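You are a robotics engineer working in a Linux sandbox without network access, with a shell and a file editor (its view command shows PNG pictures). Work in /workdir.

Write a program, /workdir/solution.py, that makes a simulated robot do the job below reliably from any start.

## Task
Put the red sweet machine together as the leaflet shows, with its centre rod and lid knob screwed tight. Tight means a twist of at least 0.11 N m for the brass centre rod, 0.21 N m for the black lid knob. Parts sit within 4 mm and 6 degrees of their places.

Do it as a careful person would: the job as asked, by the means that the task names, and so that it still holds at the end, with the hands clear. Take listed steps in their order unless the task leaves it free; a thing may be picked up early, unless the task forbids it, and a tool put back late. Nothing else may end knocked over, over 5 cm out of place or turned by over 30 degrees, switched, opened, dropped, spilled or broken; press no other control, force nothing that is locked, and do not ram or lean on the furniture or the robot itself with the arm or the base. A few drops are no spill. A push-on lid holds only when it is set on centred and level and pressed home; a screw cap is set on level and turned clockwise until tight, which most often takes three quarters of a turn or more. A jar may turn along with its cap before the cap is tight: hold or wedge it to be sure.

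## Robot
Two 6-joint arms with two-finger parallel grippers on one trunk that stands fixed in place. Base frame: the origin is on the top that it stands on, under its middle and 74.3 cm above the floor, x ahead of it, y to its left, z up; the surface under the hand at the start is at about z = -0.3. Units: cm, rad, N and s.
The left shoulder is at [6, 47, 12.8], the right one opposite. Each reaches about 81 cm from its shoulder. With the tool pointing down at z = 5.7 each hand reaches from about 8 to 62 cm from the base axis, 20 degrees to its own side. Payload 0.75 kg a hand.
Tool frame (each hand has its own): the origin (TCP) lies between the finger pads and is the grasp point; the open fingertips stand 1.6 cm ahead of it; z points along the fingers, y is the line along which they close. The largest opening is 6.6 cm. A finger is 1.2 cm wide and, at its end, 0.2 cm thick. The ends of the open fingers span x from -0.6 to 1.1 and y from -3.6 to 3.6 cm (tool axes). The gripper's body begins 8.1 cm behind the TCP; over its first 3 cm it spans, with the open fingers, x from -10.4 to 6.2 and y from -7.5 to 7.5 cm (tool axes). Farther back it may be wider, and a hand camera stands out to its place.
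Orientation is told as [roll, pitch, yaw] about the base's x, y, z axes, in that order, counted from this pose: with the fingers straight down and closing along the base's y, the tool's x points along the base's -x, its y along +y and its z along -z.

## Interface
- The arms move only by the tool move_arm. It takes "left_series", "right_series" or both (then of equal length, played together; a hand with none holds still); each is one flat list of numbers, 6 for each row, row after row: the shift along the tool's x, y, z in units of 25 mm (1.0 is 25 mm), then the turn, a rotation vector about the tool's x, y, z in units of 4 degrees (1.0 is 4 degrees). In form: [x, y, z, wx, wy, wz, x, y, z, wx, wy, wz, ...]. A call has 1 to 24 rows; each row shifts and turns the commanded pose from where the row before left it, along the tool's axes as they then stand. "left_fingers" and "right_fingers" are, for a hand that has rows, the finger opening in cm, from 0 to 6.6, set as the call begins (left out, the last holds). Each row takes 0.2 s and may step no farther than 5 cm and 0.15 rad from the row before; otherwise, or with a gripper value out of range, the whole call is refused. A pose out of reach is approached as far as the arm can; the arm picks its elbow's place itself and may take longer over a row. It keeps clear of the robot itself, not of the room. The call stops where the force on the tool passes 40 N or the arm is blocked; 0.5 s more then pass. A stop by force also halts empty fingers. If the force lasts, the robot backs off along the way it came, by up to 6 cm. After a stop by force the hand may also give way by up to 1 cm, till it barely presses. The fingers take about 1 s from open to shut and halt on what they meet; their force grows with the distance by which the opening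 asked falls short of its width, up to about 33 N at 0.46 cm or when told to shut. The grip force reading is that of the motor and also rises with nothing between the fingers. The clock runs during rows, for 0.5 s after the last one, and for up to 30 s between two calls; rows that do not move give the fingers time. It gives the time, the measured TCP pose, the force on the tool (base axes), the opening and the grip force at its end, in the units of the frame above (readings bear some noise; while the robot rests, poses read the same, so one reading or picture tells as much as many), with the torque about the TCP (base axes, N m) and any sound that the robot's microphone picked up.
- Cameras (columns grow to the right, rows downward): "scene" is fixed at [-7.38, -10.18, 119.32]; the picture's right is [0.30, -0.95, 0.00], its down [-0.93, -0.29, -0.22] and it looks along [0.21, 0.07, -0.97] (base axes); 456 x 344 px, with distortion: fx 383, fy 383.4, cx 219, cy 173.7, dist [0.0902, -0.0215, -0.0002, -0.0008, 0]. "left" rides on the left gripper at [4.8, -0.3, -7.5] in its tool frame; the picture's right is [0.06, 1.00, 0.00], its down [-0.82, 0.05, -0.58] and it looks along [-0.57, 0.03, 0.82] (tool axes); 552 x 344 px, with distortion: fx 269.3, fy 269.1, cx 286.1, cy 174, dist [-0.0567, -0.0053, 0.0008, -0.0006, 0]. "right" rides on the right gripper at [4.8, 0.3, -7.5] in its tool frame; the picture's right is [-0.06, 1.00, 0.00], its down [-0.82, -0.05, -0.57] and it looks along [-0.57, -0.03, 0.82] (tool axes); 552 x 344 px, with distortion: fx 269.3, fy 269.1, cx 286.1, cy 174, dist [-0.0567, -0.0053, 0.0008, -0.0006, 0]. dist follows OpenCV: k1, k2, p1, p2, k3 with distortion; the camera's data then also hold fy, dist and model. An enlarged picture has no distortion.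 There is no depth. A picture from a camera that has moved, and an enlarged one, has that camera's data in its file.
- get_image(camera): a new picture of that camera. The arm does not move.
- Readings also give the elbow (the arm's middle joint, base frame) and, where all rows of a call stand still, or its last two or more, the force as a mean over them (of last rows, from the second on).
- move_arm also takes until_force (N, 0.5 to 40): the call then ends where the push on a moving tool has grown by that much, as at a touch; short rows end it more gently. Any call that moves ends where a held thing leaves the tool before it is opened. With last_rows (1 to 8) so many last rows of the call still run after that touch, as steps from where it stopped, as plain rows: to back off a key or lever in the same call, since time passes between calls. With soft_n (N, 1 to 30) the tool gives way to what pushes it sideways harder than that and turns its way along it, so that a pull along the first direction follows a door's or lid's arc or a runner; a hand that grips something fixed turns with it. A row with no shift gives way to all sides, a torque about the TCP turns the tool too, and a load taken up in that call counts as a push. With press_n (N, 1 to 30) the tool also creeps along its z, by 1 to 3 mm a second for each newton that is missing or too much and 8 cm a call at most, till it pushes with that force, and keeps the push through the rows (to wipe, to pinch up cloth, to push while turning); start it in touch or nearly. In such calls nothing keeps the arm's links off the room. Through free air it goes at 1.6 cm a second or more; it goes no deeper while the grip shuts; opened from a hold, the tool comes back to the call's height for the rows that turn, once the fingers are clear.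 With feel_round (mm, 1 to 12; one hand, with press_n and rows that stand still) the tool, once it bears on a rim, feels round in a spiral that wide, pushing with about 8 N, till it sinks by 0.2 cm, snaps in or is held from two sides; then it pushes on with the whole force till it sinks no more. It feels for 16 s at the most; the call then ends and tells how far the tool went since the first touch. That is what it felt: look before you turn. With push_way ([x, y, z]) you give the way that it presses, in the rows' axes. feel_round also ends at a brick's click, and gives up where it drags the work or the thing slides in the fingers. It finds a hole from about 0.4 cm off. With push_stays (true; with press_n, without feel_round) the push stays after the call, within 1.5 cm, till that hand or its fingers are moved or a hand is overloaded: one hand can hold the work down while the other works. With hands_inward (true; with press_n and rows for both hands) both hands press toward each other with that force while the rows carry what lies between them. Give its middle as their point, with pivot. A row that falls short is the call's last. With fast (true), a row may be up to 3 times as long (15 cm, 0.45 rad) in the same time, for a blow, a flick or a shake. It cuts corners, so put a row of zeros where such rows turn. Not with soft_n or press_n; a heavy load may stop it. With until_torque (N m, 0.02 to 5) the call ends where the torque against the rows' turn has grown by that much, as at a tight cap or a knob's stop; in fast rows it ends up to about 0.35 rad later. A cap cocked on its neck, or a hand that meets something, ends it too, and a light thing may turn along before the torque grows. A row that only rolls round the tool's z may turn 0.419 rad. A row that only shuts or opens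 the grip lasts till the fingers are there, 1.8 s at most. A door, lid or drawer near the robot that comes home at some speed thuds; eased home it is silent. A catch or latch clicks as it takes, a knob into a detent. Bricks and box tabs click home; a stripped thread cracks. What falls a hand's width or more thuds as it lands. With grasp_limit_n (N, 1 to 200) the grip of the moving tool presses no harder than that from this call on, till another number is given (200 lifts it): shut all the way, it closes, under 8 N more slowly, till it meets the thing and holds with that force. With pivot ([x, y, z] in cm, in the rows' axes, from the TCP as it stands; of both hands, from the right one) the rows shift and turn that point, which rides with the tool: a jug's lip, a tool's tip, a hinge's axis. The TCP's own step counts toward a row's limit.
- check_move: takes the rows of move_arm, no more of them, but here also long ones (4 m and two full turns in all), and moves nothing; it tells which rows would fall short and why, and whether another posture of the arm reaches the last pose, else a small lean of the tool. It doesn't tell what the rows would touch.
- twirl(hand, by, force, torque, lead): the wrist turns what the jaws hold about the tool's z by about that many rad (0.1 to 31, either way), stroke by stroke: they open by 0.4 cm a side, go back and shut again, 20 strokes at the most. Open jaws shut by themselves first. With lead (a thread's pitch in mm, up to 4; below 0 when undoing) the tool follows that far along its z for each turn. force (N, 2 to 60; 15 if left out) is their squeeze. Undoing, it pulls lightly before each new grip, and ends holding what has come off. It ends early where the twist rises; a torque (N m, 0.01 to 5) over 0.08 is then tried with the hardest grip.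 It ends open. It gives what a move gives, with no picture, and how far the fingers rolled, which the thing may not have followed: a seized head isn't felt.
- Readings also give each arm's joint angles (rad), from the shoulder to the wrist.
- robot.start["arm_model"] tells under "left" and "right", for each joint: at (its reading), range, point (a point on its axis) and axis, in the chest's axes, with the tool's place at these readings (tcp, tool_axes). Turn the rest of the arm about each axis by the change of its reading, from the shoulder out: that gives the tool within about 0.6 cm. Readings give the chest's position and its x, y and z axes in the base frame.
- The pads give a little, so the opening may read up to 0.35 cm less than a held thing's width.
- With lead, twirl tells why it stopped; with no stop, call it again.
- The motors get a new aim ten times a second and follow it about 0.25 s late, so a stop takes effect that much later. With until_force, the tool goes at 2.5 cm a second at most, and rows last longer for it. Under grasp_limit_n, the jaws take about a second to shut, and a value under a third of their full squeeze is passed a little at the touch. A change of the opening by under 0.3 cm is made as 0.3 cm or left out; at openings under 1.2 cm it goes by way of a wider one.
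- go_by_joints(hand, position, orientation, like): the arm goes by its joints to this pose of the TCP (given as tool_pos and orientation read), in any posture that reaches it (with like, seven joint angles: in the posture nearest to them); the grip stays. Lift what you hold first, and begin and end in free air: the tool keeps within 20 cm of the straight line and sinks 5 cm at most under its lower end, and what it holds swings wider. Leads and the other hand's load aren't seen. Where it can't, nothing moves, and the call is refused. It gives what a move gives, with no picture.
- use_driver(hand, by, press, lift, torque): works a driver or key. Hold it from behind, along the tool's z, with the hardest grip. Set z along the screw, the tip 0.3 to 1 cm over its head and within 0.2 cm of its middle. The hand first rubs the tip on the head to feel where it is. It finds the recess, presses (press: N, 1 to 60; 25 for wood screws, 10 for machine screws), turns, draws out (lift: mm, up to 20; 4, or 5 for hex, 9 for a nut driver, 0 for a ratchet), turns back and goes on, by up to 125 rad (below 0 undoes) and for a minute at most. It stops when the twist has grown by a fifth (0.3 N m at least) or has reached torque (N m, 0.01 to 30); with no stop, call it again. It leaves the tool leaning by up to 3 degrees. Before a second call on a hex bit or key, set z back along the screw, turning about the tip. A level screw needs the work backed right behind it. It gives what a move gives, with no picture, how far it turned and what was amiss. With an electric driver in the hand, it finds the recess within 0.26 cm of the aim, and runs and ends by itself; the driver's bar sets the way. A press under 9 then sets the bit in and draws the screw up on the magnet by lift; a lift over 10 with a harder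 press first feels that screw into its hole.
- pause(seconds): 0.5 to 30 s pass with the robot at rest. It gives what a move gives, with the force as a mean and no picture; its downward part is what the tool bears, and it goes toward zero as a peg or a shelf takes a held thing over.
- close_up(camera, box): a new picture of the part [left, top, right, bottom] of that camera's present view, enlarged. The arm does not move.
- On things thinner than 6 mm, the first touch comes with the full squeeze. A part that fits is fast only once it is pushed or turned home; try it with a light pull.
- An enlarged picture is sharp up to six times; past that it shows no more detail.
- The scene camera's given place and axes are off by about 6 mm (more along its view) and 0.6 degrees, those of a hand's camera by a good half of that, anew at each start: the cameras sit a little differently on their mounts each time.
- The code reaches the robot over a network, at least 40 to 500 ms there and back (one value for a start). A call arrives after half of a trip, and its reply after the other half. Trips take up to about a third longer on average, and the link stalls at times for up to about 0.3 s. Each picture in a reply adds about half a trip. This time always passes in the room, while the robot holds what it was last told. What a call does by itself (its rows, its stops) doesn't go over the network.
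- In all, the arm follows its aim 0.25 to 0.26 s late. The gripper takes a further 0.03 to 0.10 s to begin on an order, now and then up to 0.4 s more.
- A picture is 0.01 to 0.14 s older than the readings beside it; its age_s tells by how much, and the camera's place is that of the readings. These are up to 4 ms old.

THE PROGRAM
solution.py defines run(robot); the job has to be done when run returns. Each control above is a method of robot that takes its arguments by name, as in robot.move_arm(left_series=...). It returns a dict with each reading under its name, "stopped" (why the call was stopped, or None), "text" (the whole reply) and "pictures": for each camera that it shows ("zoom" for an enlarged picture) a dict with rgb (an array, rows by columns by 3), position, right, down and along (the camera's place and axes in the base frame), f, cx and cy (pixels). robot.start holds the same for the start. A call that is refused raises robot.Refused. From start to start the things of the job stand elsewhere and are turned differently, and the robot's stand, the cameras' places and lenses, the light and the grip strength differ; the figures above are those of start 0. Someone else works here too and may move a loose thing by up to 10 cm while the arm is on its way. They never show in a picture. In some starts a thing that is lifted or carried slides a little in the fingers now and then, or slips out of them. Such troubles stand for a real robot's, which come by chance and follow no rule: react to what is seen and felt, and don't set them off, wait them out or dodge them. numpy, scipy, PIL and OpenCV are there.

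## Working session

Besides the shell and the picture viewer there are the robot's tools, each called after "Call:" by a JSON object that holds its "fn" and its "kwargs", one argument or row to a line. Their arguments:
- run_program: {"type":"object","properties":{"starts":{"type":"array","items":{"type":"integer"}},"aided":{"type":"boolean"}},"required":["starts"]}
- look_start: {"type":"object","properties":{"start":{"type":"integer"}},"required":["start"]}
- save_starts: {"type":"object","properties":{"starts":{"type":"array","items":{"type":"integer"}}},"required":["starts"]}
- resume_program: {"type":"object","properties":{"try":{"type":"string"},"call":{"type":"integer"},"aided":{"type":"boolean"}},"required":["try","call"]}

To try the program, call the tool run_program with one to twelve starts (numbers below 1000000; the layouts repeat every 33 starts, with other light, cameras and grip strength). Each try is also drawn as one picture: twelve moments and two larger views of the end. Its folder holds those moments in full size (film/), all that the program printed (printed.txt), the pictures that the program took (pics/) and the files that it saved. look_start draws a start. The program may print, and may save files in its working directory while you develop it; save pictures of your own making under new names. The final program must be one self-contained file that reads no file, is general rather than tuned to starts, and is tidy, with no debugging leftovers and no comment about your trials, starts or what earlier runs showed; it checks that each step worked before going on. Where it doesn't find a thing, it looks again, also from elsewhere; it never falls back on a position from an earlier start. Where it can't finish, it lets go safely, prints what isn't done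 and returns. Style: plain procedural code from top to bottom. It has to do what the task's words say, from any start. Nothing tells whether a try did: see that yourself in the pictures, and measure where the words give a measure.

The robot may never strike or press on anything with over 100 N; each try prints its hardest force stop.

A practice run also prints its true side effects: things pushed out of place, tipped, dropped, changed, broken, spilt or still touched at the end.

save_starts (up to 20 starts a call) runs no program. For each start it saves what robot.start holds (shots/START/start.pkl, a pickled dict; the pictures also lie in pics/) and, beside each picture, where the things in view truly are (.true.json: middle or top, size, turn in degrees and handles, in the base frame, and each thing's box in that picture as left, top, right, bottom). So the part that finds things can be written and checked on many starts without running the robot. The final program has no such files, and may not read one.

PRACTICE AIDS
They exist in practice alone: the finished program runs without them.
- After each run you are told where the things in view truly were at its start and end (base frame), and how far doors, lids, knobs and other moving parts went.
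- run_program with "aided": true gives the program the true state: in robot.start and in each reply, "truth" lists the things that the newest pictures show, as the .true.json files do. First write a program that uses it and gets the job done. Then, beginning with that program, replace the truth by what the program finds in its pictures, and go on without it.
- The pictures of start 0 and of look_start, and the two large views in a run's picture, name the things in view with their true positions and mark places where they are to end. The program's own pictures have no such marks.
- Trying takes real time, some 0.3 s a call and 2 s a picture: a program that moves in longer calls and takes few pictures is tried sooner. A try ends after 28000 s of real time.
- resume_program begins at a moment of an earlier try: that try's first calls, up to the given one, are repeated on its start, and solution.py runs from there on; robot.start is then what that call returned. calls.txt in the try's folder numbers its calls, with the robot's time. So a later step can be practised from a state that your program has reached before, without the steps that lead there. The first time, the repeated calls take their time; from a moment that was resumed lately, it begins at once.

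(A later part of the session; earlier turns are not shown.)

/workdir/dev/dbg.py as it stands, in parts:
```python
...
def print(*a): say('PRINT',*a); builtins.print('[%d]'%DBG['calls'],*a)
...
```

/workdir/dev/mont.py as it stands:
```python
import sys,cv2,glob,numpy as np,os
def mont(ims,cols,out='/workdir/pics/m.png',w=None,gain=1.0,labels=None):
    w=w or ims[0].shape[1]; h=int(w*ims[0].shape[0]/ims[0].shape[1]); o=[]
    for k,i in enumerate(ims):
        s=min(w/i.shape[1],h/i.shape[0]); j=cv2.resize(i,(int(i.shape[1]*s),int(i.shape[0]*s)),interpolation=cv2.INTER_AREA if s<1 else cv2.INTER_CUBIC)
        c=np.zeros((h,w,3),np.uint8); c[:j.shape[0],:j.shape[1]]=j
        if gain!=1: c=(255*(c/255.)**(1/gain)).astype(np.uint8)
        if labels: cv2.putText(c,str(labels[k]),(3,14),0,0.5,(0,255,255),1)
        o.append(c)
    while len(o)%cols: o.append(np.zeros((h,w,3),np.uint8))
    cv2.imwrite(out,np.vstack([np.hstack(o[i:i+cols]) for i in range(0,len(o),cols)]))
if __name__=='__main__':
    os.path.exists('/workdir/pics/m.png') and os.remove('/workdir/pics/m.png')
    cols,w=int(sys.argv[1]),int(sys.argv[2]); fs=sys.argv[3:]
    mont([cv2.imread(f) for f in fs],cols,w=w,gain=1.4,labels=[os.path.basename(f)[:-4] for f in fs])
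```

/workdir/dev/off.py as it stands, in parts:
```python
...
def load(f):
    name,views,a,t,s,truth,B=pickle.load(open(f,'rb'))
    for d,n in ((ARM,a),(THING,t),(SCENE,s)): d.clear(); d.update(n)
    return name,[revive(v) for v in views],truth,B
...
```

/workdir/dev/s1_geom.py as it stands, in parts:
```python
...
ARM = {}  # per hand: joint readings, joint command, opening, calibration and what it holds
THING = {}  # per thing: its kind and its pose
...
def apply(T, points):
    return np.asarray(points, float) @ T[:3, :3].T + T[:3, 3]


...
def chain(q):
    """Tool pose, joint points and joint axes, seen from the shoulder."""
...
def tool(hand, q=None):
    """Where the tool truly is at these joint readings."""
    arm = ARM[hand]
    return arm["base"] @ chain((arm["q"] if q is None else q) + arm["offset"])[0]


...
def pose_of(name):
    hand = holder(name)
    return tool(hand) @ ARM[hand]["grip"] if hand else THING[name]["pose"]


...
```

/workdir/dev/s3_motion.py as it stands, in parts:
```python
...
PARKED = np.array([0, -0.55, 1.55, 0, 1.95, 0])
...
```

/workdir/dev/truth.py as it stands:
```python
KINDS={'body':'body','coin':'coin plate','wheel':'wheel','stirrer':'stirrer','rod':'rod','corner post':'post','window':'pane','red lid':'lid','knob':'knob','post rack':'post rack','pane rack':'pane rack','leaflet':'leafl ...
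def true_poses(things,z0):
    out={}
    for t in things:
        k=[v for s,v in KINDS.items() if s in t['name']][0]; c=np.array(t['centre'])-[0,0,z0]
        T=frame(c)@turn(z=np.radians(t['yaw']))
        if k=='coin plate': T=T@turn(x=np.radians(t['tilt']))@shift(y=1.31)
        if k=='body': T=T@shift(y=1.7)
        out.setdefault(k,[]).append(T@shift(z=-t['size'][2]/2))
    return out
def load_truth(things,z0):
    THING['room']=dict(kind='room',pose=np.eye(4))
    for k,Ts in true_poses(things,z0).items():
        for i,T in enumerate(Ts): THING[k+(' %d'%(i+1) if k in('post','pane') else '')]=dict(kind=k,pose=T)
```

```bash
cd /workdir/dev; cat > ds.py <<'E'
"""ds.py RUN : calls where the readings are far from the command"""
import sys,glob,numpy as np
np.set_printoptions(suppress=True,precision=2,linewidth=200)
for f in sorted(glob.glob('../runs/%s_start*/motion.txt'%sys.argv[1])):
    M=np.loadtxt(f); d=np.abs(M[:,4:10]-M[:,10:16]).max(1)
    bad=np.where(d>0.075)[0]
    print(f.split('start')[1][:-11],len(M),'99%%: %.3f'%np.percentile(d,99),'min q3 %.2f'%M[:,12].min())
    for i in bad: print('   ',M[i,:4].astype(int),'from',M[i,16:22],'cmd',M[i,4:10],'q',M[i,10:16],M[i,28:31])
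E
python3 ds.py 035; python3 ds.py 034
```

```text
66 1490 99%: 0.070 min q3 0.25
    [657   1   0   0] from [ 0.77 -0.1   1.77  0.31  1.23 -1.16] cmd [ 1.49  0.83  0.37 -0.61  1.97 -2.35] q [ 1.49  0.9   0.25 -0.63  2.02 -2.39] [-0.4 -6.5  0. ]
    [660   1   0   0] from [ 1.49  0.9   0.25 -0.63  2.02 -2.39] cmd [ 0.58  0.79  0.65  0.26  2.01 -2.58] q [ 1.48  0.87  0.3  -0.62  2.   -2.38] [-0.3 -6.6 -1.5]
    [662   1   0   0] from [ 1.48  0.87  0.3  -0.62  2.   -2.38] cmd [ 0.58  0.79  0.65  0.26  2.01 -2.58] q [ 1.48  0.88  0.26 -0.62  2.02 -2.4 ] [ 0.6 -6.  -0.2]
    [746   0   0   1] from [-0.24  0.15  1.77 -0.48  1.24 -1.49] cmd [-1.35  0.6   0.36  0.46  2.    1.95] q [-1.35  0.65  0.28  0.47  2.04  1.97] [-1.4  8.  -4.7]
    [1358    0    0    0] from [-2.08  0.07  1.72  0.06  1.66  2.36] cmd [-1.95 -1.21  2.34 -0.03  1.57  0.69] q [-1.64 -1.2   2.33 -0.15  1.59  0.98] [-0.2 -1.9  4.5]
    [1440    0    0    0] from [-2.06 -0.34  1.84 -0.08  2.03 -0.86] cmd [-1.01  0.65  0.6   0.02  1.38  1.97] q [-1.    0.71  0.51  0.02  1.43  1.98] [-10.1  16.5  -8. ]
    [1990    0    0    0] from [-2.13  0.04  1.7  -0.14  1.69 -2.05] cmd [-1.21 -1.24  2.49 -0.36  1.45  1.34] q [-1.07 -1.24  2.49 -0.41  1.49  1.48] [-1.2 -0.2  2.1]
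    [2057    0    0    0] from [-1.61 -0.19  1.93 -0.33  1.54 -2.32] cmd [-1.15 -1.18  2.39 -0.4   1.96  0.87] q [-1.   -1.17  2.38 -0.39  1.99  1.  ] [ 1.5 -2.1  4.6]
    [2059    0    0    0] from [-1.   -1.17  2.38 -0.39  1.99  1.  ] cmd [-1.01 -1.18  2.39 -0.39  1.99  1.  ] q [-0.86 -1.17  2.38 -0.38  2.03  1.14] [-1.7  2.8  1.4]
    [2073    0    0    0] from [-1.56 -0.17  1.44  0.12  2.    0.44] cmd [ 0.07  0.62  0.6  -0.39  1.75 -2.64] q [ 0.07  0.68  0.52 -0.4   1.79 -2.65] [-15.5  -1.4  -7.2]
    [2251    0    0    0] from [ 0.25 -0.47  1.86 -0.11  1.38  2.83] cmd [-1.12  0.53  0.67  0.23  1.95  0.37] q [-1.1   0.58  0.59  0.24  2.    0.4 ] [ -8.1  16.1 -10.6]
    [2285    0    0    0] from [-2.04  0.02  1.76 -0.05  1.45 -2.13] cmd [-1.96 -1.22  2.49 -0.1   1.61  0.  ] q [-1.76 -1.23  2.48 -0.14  1.64  0.19] [-0.3 -2.1  3. ]
    [2517    0    0    0] from [-1.04  0.08  1.38  0.3   1.5   1.96] cmd [-1.43 -1.15  2.26  0.49  1.95  0.82] q [-1.15 -1.16  2.26  0.44  1.83  1.06] [-0.1 -1.6  4.8]
67 978 99%: 0.055 min q3 0.27
    [42  1  0  0] from [ 1.08  0.23  1.1  -0.07  1.46 -1.73] cmd [ 1.19  0.8   0.36 -0.16  1.63 -1.22] q [ 1.19  0.86  0.27 -0.16  1.68 -1.24] [-1.9 -7.  -0.7]
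68 1524 99%: 0.063 min q3 0.34
    [1595    1    0    0] from [-0.02 -0.55  1.55  0.01  1.95 -0.02] cmd [-0.29 -1.16  2.42 -0.07  1.67  0.46] q [-0.43 -1.15  2.43 -0.03  1.64  0.32] [2.  0.2 5.5]
    [1725    1    0    0] from [ 0.05 -0.2   1.79 -0.12  1.52 -2.2 ] cmd [0.64 0.68 0.46 0.19 1.99 2.03] q [0.64 0.65 0.54 0.18 1.95 2.01] [-14.6 -10.6  -8. ]
    [1970    1    0    0] from [ 0.6  -0.06  1.65  0.09  1.62  2.12] cmd [0.8  0.69 0.42 0.15 2.01 2.28] q [0.8  0.66 0.51 0.14 1.97 2.27] [-12.8 -13.5  -8.3]
    [2420    1    0    0] from [-0.02 -0.55  1.56  0.01  1.94 -0.02] cmd [ 0.39 -1.21  2.36 -0.32  1.89  0.42] q [ 0.16 -1.22  2.38 -0.28  1.81  0.21] [1.2 0.7 5.1]
    [2501    1    0    0] from [-0.03 -0.56  1.57  0.01  1.94 -0.03] cmd [-0.07 -1.    2.45 -0.33  1.55  0.96] q [-0.15 -1.    2.46 -0.3   1.5   0.88] [ 2.9 -0.6  6. ]
    [2518    1    0    0] from [-0.92  0.17  1.61 -0.15  1.78 -2.46] cmd [-0.84 -1.05  2.4   0.02  1.59 -0.3 ] q [-0.9  -1.04  2.41  0.05  1.57 -0.38] [ 1.2 -1.3  5.2]
    [2607    1    0    0] from [-0.02 -0.56  1.56  0.    1.94 -0.02] cmd [ 0.11 -1.08  2.37 -0.33  1.75  0.6 ] q [ 0.   -1.08  2.38 -0.3   1.71  0.5 ] [2.1 0.3 5.1]
69 944 99%: 0.070 min q3 0.42
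    [880   1   0   1] from [ 1.2   0.85  0.78  0.29  1.02 -0.48] cmd [ 1.21  0.78  0.66  0.27  1.12 -0.44] q [ 1.2   0.86  0.58  0.27  1.17 -0.43] [-2.4 -5.9 -5.2]
    [961   1   0   0] from [ 1.09  0.84  0.86  0.53  0.83 -0.74] cmd [ 1.1   0.76  0.92  0.55  0.79 -0.76] q [ 1.09  0.84  0.83  0.53  0.84 -0.74] [ 7.  10.2  1.3]
    [962   1   0   0] from [ 1.09  0.84  0.83  0.53  0.84 -0.74] cmd [ 1.11  0.75  0.99  0.58  0.74 -0.8 ] q [ 1.09  0.83  0.91  0.56  0.78 -0.78] [11.  20.6 -1.1]
    [963   1   0   0] from [ 1.09  0.83  0.91  0.56  0.78 -0.78] cmd [ 1.11  0.73  0.99  0.57  0.75 -0.79] q [ 1.09  0.82  0.92  0.55  0.8  -0.77] [ 2.   3.8 -5.6]
    [964   1   0   0] from [ 1.09  0.82  0.92  0.55  0.8  -0.77] cmd [ 1.11  0.73  0.98  0.56  0.76 -0.78] q [ 1.09  0.82  0.91  0.55  0.8  -0.77] [ 2.9  4.9 -5.4]
    [965   1   0   0] from [ 1.09  0.82  0.91  0.55  0.8  -0.77] cmd [ 1.11  0.73  0.98  0.56  0.76 -0.78] q [ 1.09  0.82  0.91  0.55  0.8  -0.77] [ 1.4  0.6 -5.3]
    [966   1   0   0] from [ 1.09  0.82  0.91  0.55  0.8  -0.77] cmd [ 1.11  0.73  0.97  0.56  0.77 -0.78] q [ 1.09  0.82  0.91  0.54  0.81 -0.76] [ 0.   0.5 -7.1]
    [967   1   0   0] from [ 1.09  0.82  0.91  0.54  0.81 -0.76] cmd [ 1.11  0.73  0.97  0.56  0.77 -0.78] q [ 1.09  0.82  0.91  0.54  0.81 -0.76] [-0.3  0.7 -0.4]
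    [968   1   0   1] from [ 1.09  0.82  0.91  0.54  0.81 -0.76] cmd [ 1.1   0.74  0.81  0.49  0.89 -0.67] q [ 1.09  0.82  0.71  0.47  0.95 -0.66] [ -7.5 -14.8  -4.7]
70 994 99%: 0.047 min q3 0.04
    [638   1   0   0] from [ 1.39  0.79  0.49 -0.37  1.77  2.59] cmd [ 0.69  0.65  0.58  0.49  1.57 -1.1 ] q [ 0.9   0.88  0.04  0.48  1.83 -0.08] [4.1 6.3 7.9]
    [643   1   0   0] from [ 0.9   0.85  0.08  0.48  1.82 -0.09] cmd [ 0.89  0.69  0.36  0.48  1.68 -0.15] q [ 0.9   0.87  0.05  0.48  1.83 -0.08] [-3.2 -3.3 -5. ]
71 976 99%: 0.045 min q3 0.35
75 1016 99%: 0.047 min q3 0.38
    [1008    1    0    0] from [ 0.01 -0.55  1.57  0.    1.94  0.01] cmd [ 0.64  0.51  0.58  0.52  1.91 -1.71] q [ 0.64  0.49  0.66  0.51  1.88 -1.73] [-10.   -7.5  -6.3]
76 1660 99%: 0.065 min q3 0.35
    [887   0   0   0] from [ 0.   -0.53  1.54  0.01  1.94  0.  ] cmd [-0.66 -0.92  2.35 -0.2   1.28 -0.92] q [-0.58 -0.9   2.34 -0.23  1.31 -0.84] [ 4.  -1.8  4.5]
    [942   1   0   0] from [0.42 0.11 1.32 0.28 1.82 1.77] cmd [ 0.21 -1.04  2.13 -0.25  1.69 -2.05] q [ 0.29 -1.03  2.12 -0.27  1.71 -1.98] [2.1 1.4 4.1]
    [1165    0    0    0] from [-0.18  0.47  0.88  0.13  2.    1.57] cmd [-0.67 -0.92  2.11 -0.55  1.78 -1.42] q [-0.57 -0.9   2.1  -0.56  1.84 -1.33] [ 2.8 -0.5  5.2]
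    [1255    0    0    0] from [-0.87  0.51  0.79 -0.41  1.5  -1.5 ] cmd [ 0.35  0.41  0.88 -0.27  1.98  2.07] q [ 0.34  0.49  0.79 -0.27  2.01  2.06] [13.9  5.1  4.3]
    [1533    0    0    0] from [ 0.   -0.53  1.53  0.    1.94  0.02] cmd [-1.05 -0.9   2.26 -0.24  1.3  -2.1 ] q [-0.98 -0.88  2.24 -0.27  1.34 -2.01] [ 2.3 -1.9  5.2]
    [1606    0    0    0] from [-0.17  0.4   0.94  0.18  2.04  1.69] cmd [-0.63 -0.93  2.15  0.28  1.7   1.41] q [-0.56 -0.91  2.14  0.26  1.69  1.49] [ 1.2 -1.5  5.6]
    [1885    0    0    0] from [-0.   -0.52  1.52  0.    1.95  0.  ] cmd [-1.18 -0.74  2.33  0.15  1.4  -0.52] q [-1.12 -0.73  2.31  0.13  1.41 -0.44] [ 3.7 -3.5  4.5]
    [1939    0    0    0] from [-0.01 -0.52  1.53  0.01  1.95  0.  ] cmd [-0.59 -0.96  2.43  0.04  1.26  1.19] q [-0.51 -0.93  2.41  0.    1.26  1.29] [ 2.2 -2.2  5.4]
    [2023    0    0    0] from [-0.   -0.53  1.53  0.01  1.95  0.01] cmd [-1.28 -0.66  2.29  0.1   1.19 -0.86] q [-1.22 -0.65  2.28  0.07  1.21 -0.77] [ 2.5 -4.4  4.6]
    [2463    0    0    0] from [ 0.   -0.51  1.51 -0.    1.95  0.02] cmd [-0.75 -0.9   2.38 -0.09  1.3  -0.81] q [-0.69 -0.87  2.36 -0.11  1.33 -0.73] [ 3.9 -1.7  4.5]
    [2621    0    0    0] from [-0.97  0.04  1.67 -0.16  1.83 -2.3 ] cmd [-0.92 -0.86  2.36  0.04  1.39  0.87] q [-0.85 -0.84  2.34  0.02  1.41  0.95] [ 3.1 -2.6  4.3]
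77 1089 99%: 0.054 min q3 0.36
    [865   0   0   1] from [-0.73  0.11  1.84  0.31  1.48 -2.32] cmd [-0.85  0.59  0.35 -0.32  1.83  0.59] q [-0.84  0.56  0.46 -0.32  1.76  0.61] [ 4.9 -5.2  5.2]
    [866   0   0   1] from [-0.84  0.56  0.46 -0.32  1.76  0.61] cmd [-0.85  0.5   0.53 -0.31  1.73  0.62] q [-0.84  0.5   0.61 -0.32  1.68  0.64] [ 13.7 -14.8   8.9]
79 910 99%: 0.051 min q3 0.50
80 1062 99%: 0.071 min q3 0.29
    [331   0   0   0] from [-0.92 -0.12  1.99 -0.35  0.65  0.19] cmd [-1.35  0.78  0.5   0.56  2.   -2.35] q [-1.34  0.76  0.58  0.55  1.97 -2.36] [-2.2  9.8 -1.1]
    [1257    0    0    0] from [-1.05  0.59  0.63  0.16  1.9  -1.27] cmd [-1.05  0.64  0.54  0.17  1.92 -1.26] q [-1.05  0.59  0.62  0.16  1.9  -1.27] [-8.9 14.9 -8.9]
    [1258    0    0    0] from [-1.05  0.59  0.62  0.16  1.9  -1.27] cmd [-1.05  0.64  0.54  0.17  1.92 -1.26] q [-1.05  0.59  0.61  0.17  1.91 -1.27] [-3.1  6.6  0.5]
    [1285    0    0    0] from [-1.05  0.58  0.64  0.16  1.9  -1.27] cmd [-1.05  0.63  0.56  0.16  1.91 -1.26] q [-1.05  0.59  0.64  0.16  1.9  -1.27] [-8.  13.7 -6.7]
83 1049 99%: 0.088 min q3 0.36
    [890   0   0   1] from [-0.68  0.08  1.86  0.48  1.31 -1.96] cmd [-0.92  0.52  0.48 -0.25  1.76  0.61] q [-0.91  0.59  0.38 -0.26  1.82  0.61] [-4.7  6.6 -4.3]
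    [960   0   0   1] from [-0.51  0.26  1.55  0.18  1.38 -1.66] cmd [-1.12  0.47  0.5   0.17  2.07 -0.97] q [-1.1   0.53  0.41  0.17  2.11 -0.95] [ 1.1 -1.5  4.5]
    [1209    0    0    0] from [-0.03 -0.55  1.55  0.01  1.94 -0.03] cmd [-0.81  0.54  0.6  -0.54  1.92  1.35] q [-0.8   0.6   0.52 -0.54  1.95  1.32] [-11.4  10.5  -8.5]
    [1211    0    0    0] from [-0.8   0.6   0.52 -0.54  1.95  1.32] cmd [-0.81  0.54  0.6  -0.54  1.92  1.35] q [-0.8   0.61  0.51 -0.55  1.95  1.32] [-1.3  1.7  1.1]
    [1215    0    0    0] from [-1.11  0.55  0.57  0.05  1.89  0.03] cmd [-1.12  0.41  0.83  0.05  1.71  0.02] q [-1.11  0.48  0.77  0.05  1.74  0.02] [  9.  -17.1   8.4]
    [1216    0    0    0] from [-1.11  0.48  0.77  0.05  1.74  0.02] cmd [-1.12  0.4   0.86  0.05  1.69  0.02] q [-1.11  0.48  0.8   0.05  1.72  0.02] [  9.5 -16.9   8.2]
    [1220    0    0    0] from [-1.11  0.44  0.85  0.05  1.7   0.02] cmd [-1.18  0.59  0.58  0.2   1.92 -1.38] q [-1.17  0.65  0.51  0.2   1.96 -1.37] [-3.2 10.9 -5.5]
    [1221    0    0    0] from [-1.17  0.65  0.51  0.2   1.96 -1.37] cmd [-1.19  0.57  0.62  0.2   1.92 -1.39] q [-1.17  0.65  0.52  0.2   1.96 -1.37] [  6.4 -15.    7.2]
    [1222    0    0    0] from [-1.17  0.65  0.52  0.2   1.96 -1.37] cmd [-1.19  0.56  0.61  0.2   1.93 -1.39] q [-1.17  0.65  0.53  0.2   1.96 -1.38] [ 1.8 -6.8 -1.4]
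    [1223    0    0    0] from [-1.17  0.65  0.53  0.2   1.96 -1.38] cmd [-1.19  0.57  0.56  0.21  1.97 -1.38] q [-1.17  0.65  0.47  0.21  2.01 -1.37] [-3.2  7.7 -6.5]
    [1224    0    0    0] from [-1.17  0.65  0.47  0.21  2.01 -1.37] cmd [-1.19  0.55  0.62  0.2   1.93 -1.39] q [-1.17  0.64  0.53  0.2   1.97 -1.38] [  7.6 -16.9   6.7]
    [1225    0    0    0] from [-1.17  0.64  0.53  0.2   1.97 -1.38] cmd [-1.19  0.56  0.59  0.21  1.95 -1.39] q [-1.17  0.64  0.52  0.21  1.98 -1.37] [-0.8  3.2 -5.3]
    [1226    0    0    0] from [-1.17  0.64  0.52  0.21  1.98 -1.37] cmd [-1.19  0.56  0.59  0.21  1.95 -1.39] q [-1.17  0.64  0.51  0.21  1.98 -1.38] [0.2 1.8 0.2]
    [1229    0    0    0] from [-1.09  0.49  0.78 -0.01  1.76  0.44] cmd [-1.06  0.58  0.62 -0.09  1.9   1.34] q [-1.06  0.63  0.53 -0.1   1.96  1.32] [-13.   21.5   2.9]
    [1230    0    0    0] from [-1.06  0.63  0.53 -0.1   1.96  1.32] cmd [-1.06  0.6   0.58 -0.1   1.93  1.43] q [-1.06  0.64  0.5  -0.1   1.98  1.42] [-13.3  21.8   5.1]
    [1231    0    0    0] from [-1.06  0.64  0.5  -0.1   1.98  1.42] cmd [-1.06  0.63  0.5  -0.1   1.98  1.42] q [-1.05  0.72  0.38 -0.11  2.04  1.42] [-6.6 12.4 -5.9]
    [1233    0    0    0] from [-1.05  0.72  0.38 -0.11  2.04  1.42] cmd [-1.18  0.59  0.59  0.2   1.92 -1.38] q [-1.17  0.65  0.51  0.2   1.96 -1.36] [-5.6 16.2 -8.8]
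    [1234    0    0    0] from [-1.17  0.65  0.51  0.2   1.96 -1.36] cmd [-1.19  0.56  0.62  0.2   1.91 -1.39] q [-1.17  0.65  0.53  0.2   1.95 -1.37] [  5.9 -14.3   7.1]
    [1235    0    0    0] from [-1.17  0.65  0.53  0.2   1.95 -1.37] cmd [-1.19  0.55  0.62  0.2   1.92 -1.39] q [-1.17  0.64  0.54  0.2   1.95 -1.37] [  5.7 -13.1   3. ]
    [1236    0    0    0] from [-1.17  0.64  0.54  0.2   1.95 -1.37] cmd [-1.19  0.56  0.59  0.2   1.95 -1.39] q [-1.17  0.64  0.51  0.2   1.98 -1.37] [ 0.4  1.6 -5. ]
    [1237    0    0    0] from [-1.17  0.64  0.51  0.2   1.98 -1.37] cmd [-1.19  0.56  0.59  0.2   1.95 -1.39] q [-1.17  0.64  0.51  0.2   1.98 -1.37] [-0.3  1.5 -1. ]
    [1240    0    0    0] from [-1.09  0.47  0.8  -0.01  1.74  0.43] cmd [-1.06  0.58  0.63 -0.09  1.89  1.33] q [-1.06  0.62  0.55 -0.09  1.95  1.33] [-11.5  17.8   6.9]
    [1242    0    0    0] from [-1.06  0.63  0.53 -0.1   1.97  1.42] cmd [-1.07  0.62  0.52 -0.1   1.96  1.42] q [-1.05  0.69  0.43 -0.1   2.01  1.43] [-6.8 13.8 -8.1]
    [1246    0    0    0] from [-1.17  0.63  0.55  0.2   1.93 -1.38] cmd [-1.19  0.55  0.63  0.2   1.91 -1.39] q [-1.17  0.63  0.56  0.2   1.94 -1.38] [  7.6 -18.5   8. ]
    [1249    0    0    0] from [-1.17  0.63  0.53  0.2   1.97 -1.37] cmd [-1.19  0.55  0.62  0.2   1.93 -1.39] q [-1.17  0.62  0.56  0.2   1.95 -1.38] [ 1.9 -1.6 -3.1]
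    [1250    0    0    0] from [-1.17  0.62  0.56  0.2   1.95 -1.38] cmd [-1.19  0.55  0.62  0.2   1.93 -1.39] q [-1.17  0.62  0.56  0.2   1.95 -1.38] [  7.9 -19.3   9.1]
    [1255    0    0    0] from [-1.06  0.64  0.52 -0.09  1.97  1.42] cmd [-1.07  0.63  0.52 -0.09  1.96  1.43] q [-1.05  0.71  0.41 -0.1   2.02  1.42] [-8.5 13.9 -7.5]
    [1268    0    0    0] from [-1.06  0.64  0.54 -0.1   1.96  1.43] cmd [-1.07  0.62  0.53 -0.1   1.96  1.43] q [-1.05  0.69  0.45 -0.1   2.    1.42] [-6.9 13.1 -6.9]
39 1173 99%: 0.098 min q3 0.38
    [784   0   0   1] from [-0.49  0.3   1.59  0.3   1.76  0.53] cmd [-1.32  0.61  0.4   0.63  1.85  2.01] q [-1.31  0.57  0.48  0.62  1.83  2.  ] [ 1.2 -1.8  3.9]
    [1002    1    0    0] from [ 0.66  0.13  1.1   0.43  1.6  -1.42] cmd [ 1.41  0.35  0.62 -0.29  1.9   0.55] q [ 1.41  0.32  0.7  -0.28  1.87  0.56] [ -2.1 -12.4 -10.1]
    [1118    0    0    1] from [-0.83  0.28  0.96 -0.29  1.52  0.59] cmd [-0.01 -0.55  1.55  0.01  1.95 -0.  ] q [ 0.07 -0.58  1.57 -0.03  1.95  0.04] [ 4.7 -0.3  4.4]
    [1296    0    0    1] from [-0.74  0.02  1.46 -0.66  1.03  0.9 ] cmd [-0.7   0.07  1.38 -0.67  1.1   0.91] q [-0.72  0.02  1.46 -0.67  1.03  0.92] [-6.7  4.2 -4.8]
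    [1297    0    0    1] from [-0.72  0.02  1.46 -0.67  1.03  0.92] cmd [-0.69  0.08  1.37 -0.67  1.1   0.92] q [-0.72  0.03  1.46 -0.67  1.03  0.93] [-8.1  5.4 -6.1]
    [1298    0    0    1] from [-0.72  0.03  1.46 -0.67  1.03  0.93] cmd [-0.69  0.09  1.35 -0.67  1.1   0.92] q [-0.71  0.04  1.44 -0.67  1.04  0.93] [-7.9  5.2 -5.5]
    [1309    0    0    1] from [-0.71  0.02  1.51 -0.71  0.99  0.99] cmd [-0.72  0.07  1.36 -0.65  1.1   0.88] q [-0.74  0.02  1.46 -0.65  1.03  0.89] [-7.4  5.1 -5.5]
    [1312    0    0    1] from [-0.77  0.    1.5  -0.65  0.99  0.89] cmd [-0.01 -0.55  1.54  0.01  1.96 -0.01] q [ 0.03 -0.62  1.63 -0.03  1.92  0.01] [ 3.5 -0.2  3.6]
    [1316    0    0    1] from [ 0.04 -0.62  1.63 -0.03  1.92  0.01] cmd [-0.72  0.08  1.31 -0.65  1.14  0.86] q [-0.73  0.02  1.41 -0.65  1.08  0.87] [-7.   7.5 -4.4]
    [1317    0    0    1] from [-0.73  0.02  1.41 -0.65  1.08  0.87] cmd [-0.71  0.07  1.36 -0.66  1.1   0.89] q [-0.74  0.03  1.45 -0.67  1.04  0.9 ] [-5.4  3.7 -3.8]
    [1318    1    0    0] from [-0.02 -0.55  1.55  0.01  1.95 -0.01] cmd [ 0.77  0.59  0.5   0.49  1.64 -1.3 ] q [ 0.77  0.55  0.6   0.48  1.6  -1.32] [-5.  -5.8 -2. ]
    [1327    0    0    1] from [-0.72  0.01  1.52 -0.75  0.98  1.  ] cmd [-0.68  0.06  1.42 -0.75  1.06  0.98] q [-0.7   0.01  1.51 -0.76  1.    1.  ] [-7.   6.2 -5.4]
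    [1328    0    0    1] from [-0.7   0.01  1.51 -0.76  1.    1.  ] cmd [-0.67  0.07  1.41 -0.75  1.06  0.98] q [-0.69  0.02  1.5  -0.76  1.    1.  ] [-6.5  5.3 -6. ]
    [1329    0    1    1] from [-0.69  0.02  1.5  -0.76  1.    1.  ] cmd [-0.67  0.07  1.42 -0.76  1.06  0.99] q [-0.69  0.03  1.5  -0.76  1.    1.01] [-1.9  0.8  0.7]
    [1358    0    0    1] from [-0.68  0.08  1.82 -1.02  0.76  1.4 ] cmd [-0.7   0.05  1.45 -0.75  1.04  0.98] q [-0.71  0.    1.53 -0.76  0.98  1.01] [0.  0.8 2.9]
    [1359    0    0    1] from [-0.71  0.    1.53 -0.76  0.98  1.01] cmd [-0.68  0.06  1.43 -0.75  1.05  0.98] q [-0.7   0.02  1.52 -0.76  0.99  1.02] [-7.7  5.  -6.2]
    [1360    0    0    1] from [-0.7   0.02  1.52 -0.76  0.99  1.02] cmd [-0.68  0.07  1.4  -0.75  1.07  0.98] q [-0.7   0.03  1.5  -0.76  1.    1.01] [-7.   5.7 -5.9]
    [1361    0    1    1] from [-0.7   0.03  1.5  -0.76  1.    1.01] cmd [-0.67  0.07  1.41 -0.76  1.06  0.99] q [-0.69  0.03  1.5  -0.77  1.    1.02] [-1.3  1.3  0.9]
    [1362    0    1    1] from [-0.69  0.03  1.5  -0.77  1.    1.02] cmd [-0.67  0.07  1.44 -0.76  1.05  1.  ] q [-0.69  0.03  1.51 -0.78  0.99  1.04] [ 0.9 -1.1  4.2]
    [1363    0    1    1] from [-0.69  0.03  1.51 -0.78  0.99  1.04] cmd [-0.67  0.07  1.45 -0.77  1.04  1.01] q [-0.69  0.03  1.53 -0.78  0.98  1.04] [ 2.4 -1.1  3.8]
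    [1373    0    0    1] from [-0.68  0.02  1.55 -0.81  0.97  1.08] cmd [-0.69  0.05  1.45 -0.75  1.04  0.98] q [-0.71  0.    1.53 -0.76  0.98  1.01] [1.2 1.  3. ]
    [1374    0    0    1] from [-0.71  0.    1.53 -0.76  0.98  1.01] cmd [-0.68  0.07  1.43 -0.75  1.05  0.99] q [-0.7   0.02  1.52 -0.77  0.99  1.02] [-6.4  5.2 -5.7]
    [1375    0    0    1] from [-0.7   0.02  1.52 -0.77  0.99  1.02] cmd [-0.68  0.08  1.4  -0.75  1.07  0.98] q [-0.69  0.03  1.5  -0.77  1.    1.02] [-7.   5.  -5.9]
    [1376    0    1    1] from [-0.69  0.03  1.5  -0.77  1.    1.02] cmd [-0.67  0.08  1.41 -0.76  1.06  0.99] q [-0.69  0.03  1.5  -0.77  1.01  1.02] [-3.5  1.8 -0.5]
    [1377    0    1    1] from [-0.69  0.03  1.5  -0.77  1.01  1.02] cmd [-0.67  0.07  1.43 -0.76  1.05  1.  ] q [-0.68  0.03  1.51 -0.78  0.99  1.04] [ 1.4 -0.2  3.7]
    [1379    0    1    1] from [-0.68  0.03  1.52 -0.79  0.99  1.05] cmd [-0.67  0.07  1.45 -0.77  1.04  1.01] q [-0.68  0.03  1.53 -0.79  0.99  1.05] [ 4.3 -3.   3.3]
    [1382    0    0    1] from [-0.68  0.03  1.53 -0.8   0.98  1.06] cmd [-0.7   0.04  1.46 -0.75  1.03  0.98] q [-0.71  0.01  1.54 -0.77  0.98  1.01] [ 3.  -1.3  0.8]
    [1383    0    0    1] from [-0.71  0.01  1.54 -0.77  0.98  1.01] cmd [-0.69  0.06  1.42 -0.75  1.06  0.97] q [-0.7   0.02  1.51 -0.76  1.    1.  ] [-7.   6.  -5.9]
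    [1384    0    0    1] from [-0.7   0.02  1.51 -0.76  1.    1.  ] cmd [-0.68  0.07  1.4  -0.75  1.07  0.97] q [-0.69  0.02  1.5  -0.76  1.01  1.  ] [-7.7  5.6 -5.2]
    [1385    0    1    1] from [-0.69  0.02  1.5  -0.76  1.01  1.  ] cmd [-0.67  0.07  1.41 -0.75  1.06  0.98] q [-0.69  0.03  1.5  -0.77  1.01  1.02] [-4.6  2.6 -2.3]
    [1386    0    1    1] from [-0.69  0.03  1.5  -0.77  1.01  1.02] cmd [-0.67  0.07  1.42 -0.76  1.06  0.99] q [-0.69  0.03  1.5  -0.77  1.01  1.02] [-0.9 -0.1  2.6]
    [1394    0    0    1] from [-0.68  0.02  1.55 -0.81  0.97  1.07] cmd [-0.7   0.05  1.45 -0.75  1.04  0.97] q [-0.71  0.01  1.53 -0.77  0.98  1.01] [-0.3  1.4  0.5]
    [1395    0    0    1] from [-0.71  0.01  1.53 -0.77  0.98  1.01] cmd [-0.69  0.07  1.43 -0.75  1.05  0.98] q [-0.7   0.02  1.52 -0.76  0.99  1.01] [-7.5  5.3 -5. ]
    [1396    0    0    1] from [-0.7   0.02  1.52 -0.76  0.99  1.01] cmd [-0.68  0.08  1.39 -0.75  1.07  0.97] q [-0.69  0.03  1.49 -0.76  1.01  1.01] [-7.1  4.9 -5.3]
    [1397    0    1    1] from [-0.69  0.03  1.49 -0.76  1.01  1.01] cmd [-0.68  0.08  1.4  -0.75  1.06  0.98] q [-0.69  0.03  1.49 -0.77  1.01  1.01] [-1.4  2.   1.2]
    [1398    0    1    1] from [-0.69  0.03  1.49 -0.77  1.01  1.01] cmd [-0.68  0.08  1.43 -0.76  1.05  0.99] q [-0.69  0.03  1.51 -0.78  0.99  1.03] [ 0.2 -0.5  3.1]
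    [1399    0    1    1] from [-0.69  0.03  1.51 -0.78  0.99  1.03] cmd [-0.68  0.07  1.44 -0.76  1.04  1.  ] q [-0.69  0.03  1.52 -0.78  0.99  1.04] [ 2.5 -2.2  4.2]
    [1402    0    1    1] from [-0.69  0.03  1.52 -0.78  0.99  1.04] cmd [-0.68  0.06  1.45 -0.77  1.04  1.01] q [-0.69  0.03  1.53 -0.78  0.98  1.05] [ 4.5 -3.2  3.4]
    [1406    0    0    1] from [-0.69  0.03  1.54 -0.81  0.97  1.07] cmd [-0.69  0.05  1.46 -0.75  1.04  0.98] q [-0.7   0.01  1.54 -0.77  0.98  1.02] [ 5.2 -3.6  3.5]
    [1407    0    0    1] from [-0.7   0.01  1.54 -0.77  0.98  1.02] cmd [-0.68  0.06  1.42 -0.75  1.06  0.97] q [-0.69  0.01  1.51 -0.76  1.    1.01] [-8.3  4.9 -5.6]
    [1408    0    0    1] from [-0.69  0.01  1.51 -0.76  1.    1.01] cmd [-0.67  0.07  1.4  -0.75  1.07  0.97] q [-0.69  0.02  1.5  -0.76  1.01  1.01] [-4.1  3.1 -4.1]
    [1409    0    1    1] from [-0.69  0.02  1.5  -0.76  1.01  1.01] cmd [-0.67  0.07  1.42 -0.75  1.06  0.98] q [-0.69  0.02  1.5  -0.76  1.01  1.02] [ 0.9 -0.9  3.3]
    [1410    0    1    1] from [-0.69  0.02  1.5  -0.76  1.01  1.02] cmd [-0.67  0.07  1.44 -0.76  1.05  1.  ] q [-0.69  0.02  1.52 -0.78  0.99  1.03] [ 1.5 -1.8  4.5]
    [1411    0    1    1] from [-0.69  0.02  1.52 -0.78  0.99  1.03] cmd [-0.67  0.06  1.45 -0.76  1.04  1.  ] q [-0.69  0.03  1.53 -0.78  0.99  1.04] [ 2.4 -2.1  4. ]
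    [1412    0    1    1] from [-0.69  0.03  1.53 -0.78  0.99  1.04] cmd [-0.67  0.06  1.45 -0.76  1.04  1.  ] q [-0.69  0.02  1.53 -0.78  0.99  1.04] [ 3.3 -2.4  3.5]
    [1413    0    1    1] from [-0.69  0.02  1.53 -0.78  0.99  1.04] cmd [-0.67  0.06  1.46 -0.76  1.04  1.01] q [-0.69  0.02  1.54 -0.79  0.98  1.05] [ 3.7 -3.3  3.8]
    [1417    0    0    1] from [-0.68  0.02  1.55 -0.81  0.97  1.07] cmd [-0.69  0.05  1.43 -0.74  1.05  0.97] q [-0.7   0.01  1.53 -0.77  0.98  1.01] [-4.6  4.2 -5.4]
    [1418    0    0    1] from [-0.7   0.01  1.53 -0.77  0.98  1.01] cmd [-0.71  0.02  1.47 -0.75  1.02  0.97] q [-0.72 -0.01  1.57 -0.77  0.95  1.02] [ 2.9 -2.4 -3.3]
    [1420    0    0    1] from [-0.72 -0.01  1.57 -0.77  0.95  1.02] cmd [-0.   -0.55  1.53  0.01  1.96 -0.01] q [ 0.06 -0.61  1.63 -0.04  1.91  0.03] [ 2.3 -0.4  1.6]
    [1424    0    0    1] from [ 0.06 -0.61  1.63 -0.04  1.91  0.03] cmd [-0.72  0.08  1.3  -0.65  1.14  0.86] q [-0.73  0.03  1.4  -0.66  1.08  0.89] [-4.9  4.7 -2.9]
    [1425    0    0    1] from [-0.73  0.03  1.4  -0.66  1.08  0.89] cmd [-0.71  0.07  1.36 -0.66  1.1   0.89] q [-0.73  0.03  1.46 -0.67  1.05  0.92] [-6.5  6.  -5.2]
    [1426    1    0    0] from [-0.01 -0.55  1.56  0.01  1.95 -0.01] cmd [ 0.77  0.5   0.6   0.49  1.86 -0.07] q [ 0.77  0.47  0.68  0.48  1.83 -0.09] [-9.1 -8.5 -6.6]
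    [1429    1    0    0] from [ 0.77  0.47  0.68  0.48  1.83 -0.09] cmd [ 1.5   0.54  0.41 -0.44  1.89  1.12] q [ 1.5   0.49  0.53 -0.43  1.84  1.14] [ 0.  -7.6 -1.8]
    [1434    0    0    1] from [-0.73  0.03  1.46 -0.67  1.05  0.92] cmd [-0.73  0.04  1.39 -0.66  1.08  0.89] q [-0.74  0.01  1.49 -0.68  1.02  0.93] [ 1.8 -1.1 -4.7]
    [1436    0    0    1] from [-0.74  0.01  1.49 -0.68  1.02  0.93] cmd [-0.   -0.55  1.54  0.01  1.96 -0.01] q [ 0.05 -0.61  1.64 -0.03  1.91  0.03] [3.9 0.1 5.1]
    [1438    0    0    1] from [ 0.05 -0.61  1.64 -0.03  1.91  0.03] cmd [ 0.05 -0.61  1.63 -0.03  1.92  0.01] q [ 0.11 -0.68  1.73 -0.06  1.88  0.06] [ 3.1 -0.1  5.6]
    [1439    0    0    1] from [ 0.11 -0.68  1.73 -0.06  1.88  0.06] cmd [-0.01 -0.54  1.53  0.01  1.96 -0.01] q [ 0.06 -0.62  1.65 -0.03  1.9   0.03] [-3.9  0.1 -8.3]
    [1442    0    0    1] from [ 0.06 -0.62  1.65 -0.03  1.9   0.03] cmd [ 0.05 -0.61  1.63 -0.02  1.91  0.02] q [ 0.12 -0.68  1.72 -0.07  1.87  0.07] [3.  0.2 5.8]
    [1443    0    0    1] from [ 0.12 -0.68  1.72 -0.07  1.87  0.07] cmd [-0.01 -0.54  1.53  0.01  1.96 -0.01] q [ 0.06 -0.62  1.65 -0.03  1.91  0.03] [-3.3 -0.3 -7.6]
    [1446    0    0    1] from [ 0.05 -0.62  1.64 -0.03  1.91  0.02] cmd [ 0.04 -0.61  1.62 -0.02  1.92  0.01] q [ 0.12 -0.67  1.72 -0.07  1.88  0.06] [3.1 0.3 6.2]
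    [1447    0    0    1] from [ 0.12 -0.67  1.72 -0.07  1.88  0.06] cmd [-0.01 -0.54  1.53  0.01  1.96 -0.01] q [ 0.05 -0.62  1.65 -0.03  1.9   0.03] [-2.6 -0.2 -8.1]
    [1450    0    0    1] from [ 0.05 -0.62  1.65 -0.03  1.91  0.03] cmd [ 0.04 -0.61  1.62 -0.02  1.92  0.02] q [ 0.12 -0.67  1.72 -0.07  1.87  0.07] [3.2 0.2 6.5]
    [1451    0    0    1] from [ 0.12 -0.67  1.72 -0.07  1.87  0.07] cmd [-0.01 -0.54  1.53  0.01  1.96 -0.01] q [ 0.06 -0.62  1.64 -0.04  1.91  0.03] [-1.9  0.8 -7.5]
41 1024 99%: 0.065 min q3 0.28
    [743   1   0   1] from [ 1.04  0.21  1.68 -0.63  1.06  1.41] cmd [ 1.09  0.79  0.38  0.26  1.37 -0.39] q [ 1.1   0.86  0.28  0.25  1.43 -0.39] [-4.4 -7.3 -2.2]
    [1102    1    0    1] from [ 1.08  0.61  0.6  -0.04  1.31  0.09] cmd [ 1.08  0.55  0.62 -0.05  1.3   0.09] q [ 1.08  0.64  0.56 -0.05  1.34  0.09] [ 9.1 17.2  2.2]
45 944 99%: 0.059 min q3 0.30
    [28  1  0  0] from [-0.01 -0.55  1.55  0.    1.96 -0.01] cmd [1.11 0.69 0.34 0.32 1.82 1.83] q [1.11 0.67 0.42 0.32 1.78 1.82] [3.4 6.7 3.8]
47 837 99%: 0.048 min q3 0.42
48 946 99%: 0.045 min q3 0.38
51 974 99%: 0.076 min q3 0.39
    [920   0   0   1] from [-1.23 -0.2   2.12  0.09  1.18  0.17] cmd [-1.33  0.41  0.59  0.03  2.08  1.6 ] q [-1.34  0.39  0.67  0.04  2.04  1.58] [ -3.8  14.7 -11.6]
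    [1190    0    0    0] from [-0.   -0.56  1.57  0.    1.95 -0.  ] cmd [-0.88  0.53  0.54 -0.59  1.94  0.72] q [-0.88  0.5   0.63 -0.57  1.9   0.74] [-10.4  12.2  -9.3]
    [1192    0    0    0] from [-0.88  0.5   0.63 -0.57  1.9   0.74] cmd [-0.88  0.53  0.54 -0.59  1.94  0.72] q [-0.88  0.5   0.63 -0.57  1.9   0.74] [-10.3  13.   -9. ]
    [1193    0    0    0] from [-0.88  0.5   0.63 -0.57  1.9   0.74] cmd [-1.33  0.63  0.39  0.03  2.07  0.  ] q [-1.33  0.59  0.51  0.03  2.01 -0.  ] [-0.1 -1.1  1.4]
    [1195    0    0    0] from [-1.33  0.59  0.51  0.03  2.01 -0.  ] cmd [-1.33  0.63  0.39  0.03  2.07  0.  ] q [-1.33  0.59  0.52  0.03  2.01 -0.  ] [ 1.3 -2.   2.6]
    [1203    0    0    0] from [-1.33  0.5   0.79  0.03  1.81 -2.8 ] cmd [-1.33  0.49  0.7   0.03  1.87 -2.8 ] q [-1.33  0.5   0.78  0.03  1.83 -2.8 ] [-0.7  4.6 -5.9]
    [1204    0    0    0] from [-1.33  0.5   0.78  0.03  1.83 -2.8 ] cmd [-1.33  0.5   0.68  0.03  1.88 -2.8 ] q [-1.33  0.5   0.76  0.03  1.84 -2.8 ] [-2.7  9.7 -7.2]
    [1232    0    0    0] from [-1.33  0.49  0.81  0.03  1.8  -2.8 ] cmd [-1.33  0.52  0.7   0.03  1.87 -2.8 ] q [-1.33  0.5   0.78  0.03  1.83 -2.8 ] [-3.7 16.1 -8.2]
    [1233    0    0    0] from [-1.33  0.5   0.78  0.03  1.83 -2.8 ] cmd [-1.33  0.52  0.7   0.03  1.87 -2.8 ] q [-1.33  0.5   0.78  0.03  1.83 -2.8 ] [-1.   4.4  0.4]
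    [1288    0    0    0] from [-1.34  0.48  0.83  0.03  1.79 -0.01] cmd [-1.32  0.6   0.46  0.03  2.03  0.01] q [-1.33  0.56  0.58  0.03  1.97  0.01] [ -5.   16.2 -10.1]
    [1293    0    0    0] from [-1.62  0.02  1.27  0.37  1.59 -1.15] cmd [-0.92  0.41  0.66 -0.55  1.99  1.34] q [-0.93  0.39  0.74 -0.53  1.96  1.36] [ -9.2  10.2 -11.4]
55 939 99%: 0.058 min q3 0.29
    [811   0   0   1] from [-0.14 -0.13  2.18 -0.73  1.16 -1.18] cmd [-1.08  0.63  0.37 -0.72  1.88 -2.03] q [-1.07  0.68  0.29 -0.73  1.92 -2.05] [-1.4  3.7 -1. ]
    [812   0   0   1] from [-1.07  0.68  0.29 -0.73  1.92 -2.05] cmd [-1.08  0.53  0.53 -0.7   1.8  -1.97] q [-1.07  0.61  0.45 -0.71  1.85 -1.98] [  9.9 -17.4   8.7]
```

```bash
cd /workdir/dev; cat > dr.py <<'E'
"""dr.py RUN : tool offset (mm) from the command at the parked posture, over time"""
exec(open('off.py').read())
for f in sorted(glob.glob('../runs/%s_start*/motion.txt'%sys.argv[1])):
    M=np.loadtxt(f)
    for h in (0,1):
        m=M[(M[:,1]==h)&(np.abs(M[:,4:10]-PARKED).max(1)<0.05)]
        e=np.array([np.linalg.norm(chain(r[10:16])[0][:3,3]-chain(PARKED)[0][:3,3]) for r in m])
        print(f.split('start')[1][:-11],h,' '.join('%d'%(10*np.max(e[(m[:,0]//150)==k],initial=0)) for k in range(int(min(M[-1,0],1499)//150)+1)),end=' | ' if h==0 else '\n')
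E
python3 dr.py 035; python3 dr.py 034
```

```text
66 0 2 1 1 2 2 0 3 3 3 5 | 66 1 0 2 0 0 0 1 3 1 2 3
67 0 2 0 0 2 3 0 0 4 3 | 67 1 2 2 2 2 2 3 3 3 1
68 0 2 2 1 3 2 3 2 2 3 3 | 68 1 1 1 1 0 2 2 2 3 3 3
69 0 1 2 1 2 2 3 1 2 5 | 69 1 2 1 0 0 0 8 0 0 11
70 0 1 0 1 2 2 0 0 1 3 | 70 1 1 1 1 0 0 1 1 2 2
71 0 2 1 4 3 2 0 3 5 3 | 71 1 2 3 2 0 3 2 3 1 4
75 0 2 0 1 3 2 0 3 3 3 | 75 1 3 3 2 0 1 1 5 2 4
76 0 1 0 0 3 3 6 6 7 9 10 | 76 1 2 2 2 0 1 4 4 2 3 2
77 0 3 2 2 6 5 0 0 7 0 9 | 77 1 4 1 1 0 0 2 1 3 0 3
79 0 2 0 0 5 3 0 2 0 1 | 79 1 2 2 2 2 2 2 1 2 3
80 0 1 2 5 6 5 4 0 8 0 15 | 80 1 2 4 3 0 1 2 1 1 1 1
83 0 1 2 1 2 2 1 0 7 0 3 | 83 1 2 2 2 0 0 1 1 0 2 4
39 0 1 1 2 0 4 0 4 9 18 19 | 39 1 1 1 1 0 1 2 4 6 6 7
41 0 2 2 2 2 2 2 0 7 6 | 41 1 1 1 2 0 2 3 3 4 4
45 0 3 2 0 3 1 0 3 3 5 | 45 1 2 1 2 3 3 4 5 5 9
47 0 2 2 3 4 6 2 5 11 | 47 1 2 2 0 0 2 4 8 7
48 0 2 0 0 0 4 0 5 4 5 | 48 1 1 1 1 1 1 2 2 2 0
51 0 2 1 2 2 2 4 6 5 4 | 51 1 2 2 2 0 1 1 0 3 7
55 0 1 2 1 5 4 0 6 5 10 | 55 1 2 1 2 0 3 2 1 3 7
```

```bash
cd /workdir/dev; cat > a.py <<'E'
exec(open('off.py').read())
a,t,s,si,c=pickle.load(open('../runs/035_start77/state_1121.pkl','rb')); ARM.update(a); THING.update(t)
M=np.loadtxt('../runs/035_start77/motion.txt')
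print(pose_of('knob')[:3,3])
for r in M[(M[:,0]>=1123)&(M[:,0]<=1150)&(M[:,1]==0)]:
    print(int(r[0]),'tip',apply(tool('left',r[10:16]),(0,0,1.6)),'cmdtip',apply(tool('left',r[4:10]),(0,0,1.6)),r[10:16],r[28:31])
E
python3 a.py; grep -h settled ../runs/035_start*/log.txt -A1 | grep -B1 width | grep settled | python3 -c "
import sys,re,numpy as np
a=np.array([re.findall(r'-?[\d.]+',l[l.index('('):]) for l in sys.stdin],float); print(len(a),np.percentile(np.abs(a),[50,90,97,100],axis=0).round(2))"
```

```text
[10.5   7.17 -0.04]
1123 tip [ 7.57 14.92 12.87] cmdtip [ 7.3  15.31 13.59] [-1.32 -0.25  2.21 -0.4   0.95 -0.2 ] [-0.1  1.   2.7]
1125 tip [ 7.58 14.87 12.79] cmdtip [ 7.3  15.31 13.59] [-1.32 -0.25  2.21 -0.4   0.94 -0.2 ] [ 0.7 -1.1  3.6]
1126 tip [10.48  5.82  4.32] cmdtip [10.13  6.14  5.15] [-1.53  0.33  1.73  0.13  1.09 -2.03] [-0.1  8.4  0. ]
1128 tip [10.49  5.82  4.31] cmdtip [10.13  6.14  5.15] [-1.53  0.33  1.73  0.13  1.09 -2.03] [ 0.   9.2 -0.5]
1129 tip [10.63  5.95  1.87] cmdtip [10.64  6.76  1.72] [-1.53  0.36  1.77  0.14  1.02 -2.04] [-1.5  1.  19.6]
1130 tip [10.76  5.5   1.93] cmdtip [10.51  6.81  1.13] [-1.53  0.36  1.77  0.14  1.   -2.03] [-1.8 -0.4 25.8]
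1133 tip [10.62  5.38  3.33] cmdtip [10.52  4.71  4.94] [-1.53  0.32  1.78  0.15  1.   -2.03] [ 1.4 -1.2 -5.8]
1135 tip [24.34 47.56 37.39] cmdtip [24.16 47.59 37.66] [-0.01 -0.56  1.55  0.01  1.95 -0.  ] [ 2.1 -0.6  2.5]
1136 tip [24.19 47.6  37.37] cmdtip [24.16 47.59 37.66] [-0.   -0.56  1.55  0.01  1.96  0.  ] [ 0.1 -0.8 -1.5]
1139 tip [25.84 10.15 37.47] cmdtip [25.84 10.1  37.95] [-1.12  0.18  0.81  0.08  1.88 -0.22] [-2.8  8.3 -7.4]
1141 tip [15.77 13.52 15.47] cmdtip [15.49 13.74 16.5 ] [-1.33 -0.04  1.83  0.06  1.3  -0.28] [ 2.7 -9.1  1.1]
1143 tip [15.64 13.52 15.45] cmdtip [15.49 13.74 16.5 ] [-1.34 -0.04  1.84  0.06  1.3  -0.28] [ 0.4 -4.2 -0.7]
1144 tip [10.26  6.22  4.53] cmdtip [10.21  5.79  4.95] [-1.54  0.32  1.73  0.14  1.11 -2.03] [-0.8  5.6  0.9]
1146 tip [10.26  6.21  4.51] cmdtip [10.21  5.79  4.95] [-1.54  0.33  1.73  0.14  1.11 -2.03] [-1.1  5.9  1.7]
1147 tip [10.74  6.63  1.22] cmdtip [10.77  6.5   1.45] [-1.52  0.37  1.79  0.14  1.02 -2.03] [ 0.2 -1.3  3.3]
1148 tip [10.81  6.71  0.62] cmdtip [10.83  6.56  0.87] [-1.52  0.38  1.79  0.15  1.   -2.04] [-0.8 -0.9  3.7]
1149 tip [10.83  6.74  0.43] cmdtip [10.8   6.62  0.67] [-1.52  0.39  1.79  0.15  1.   -2.05] [-0.2 -1.   2.3]
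1150 tip [10.84  6.76  0.36] cmdtip [10.8   6.62  0.67] [-1.52  0.39  1.8   0.15  0.99 -2.05] [0.1 4.2 3. ]
167 [[0.03 0.05 0.05 0.2  0.2  0.1 ]
 [0.1  0.09 0.12 0.6  0.5  0.4 ]
 [0.19 0.14 0.22 0.8  0.7  0.5 ]
 [0.56 0.24 0.53 0.9  1.2  1.1 ]]
```

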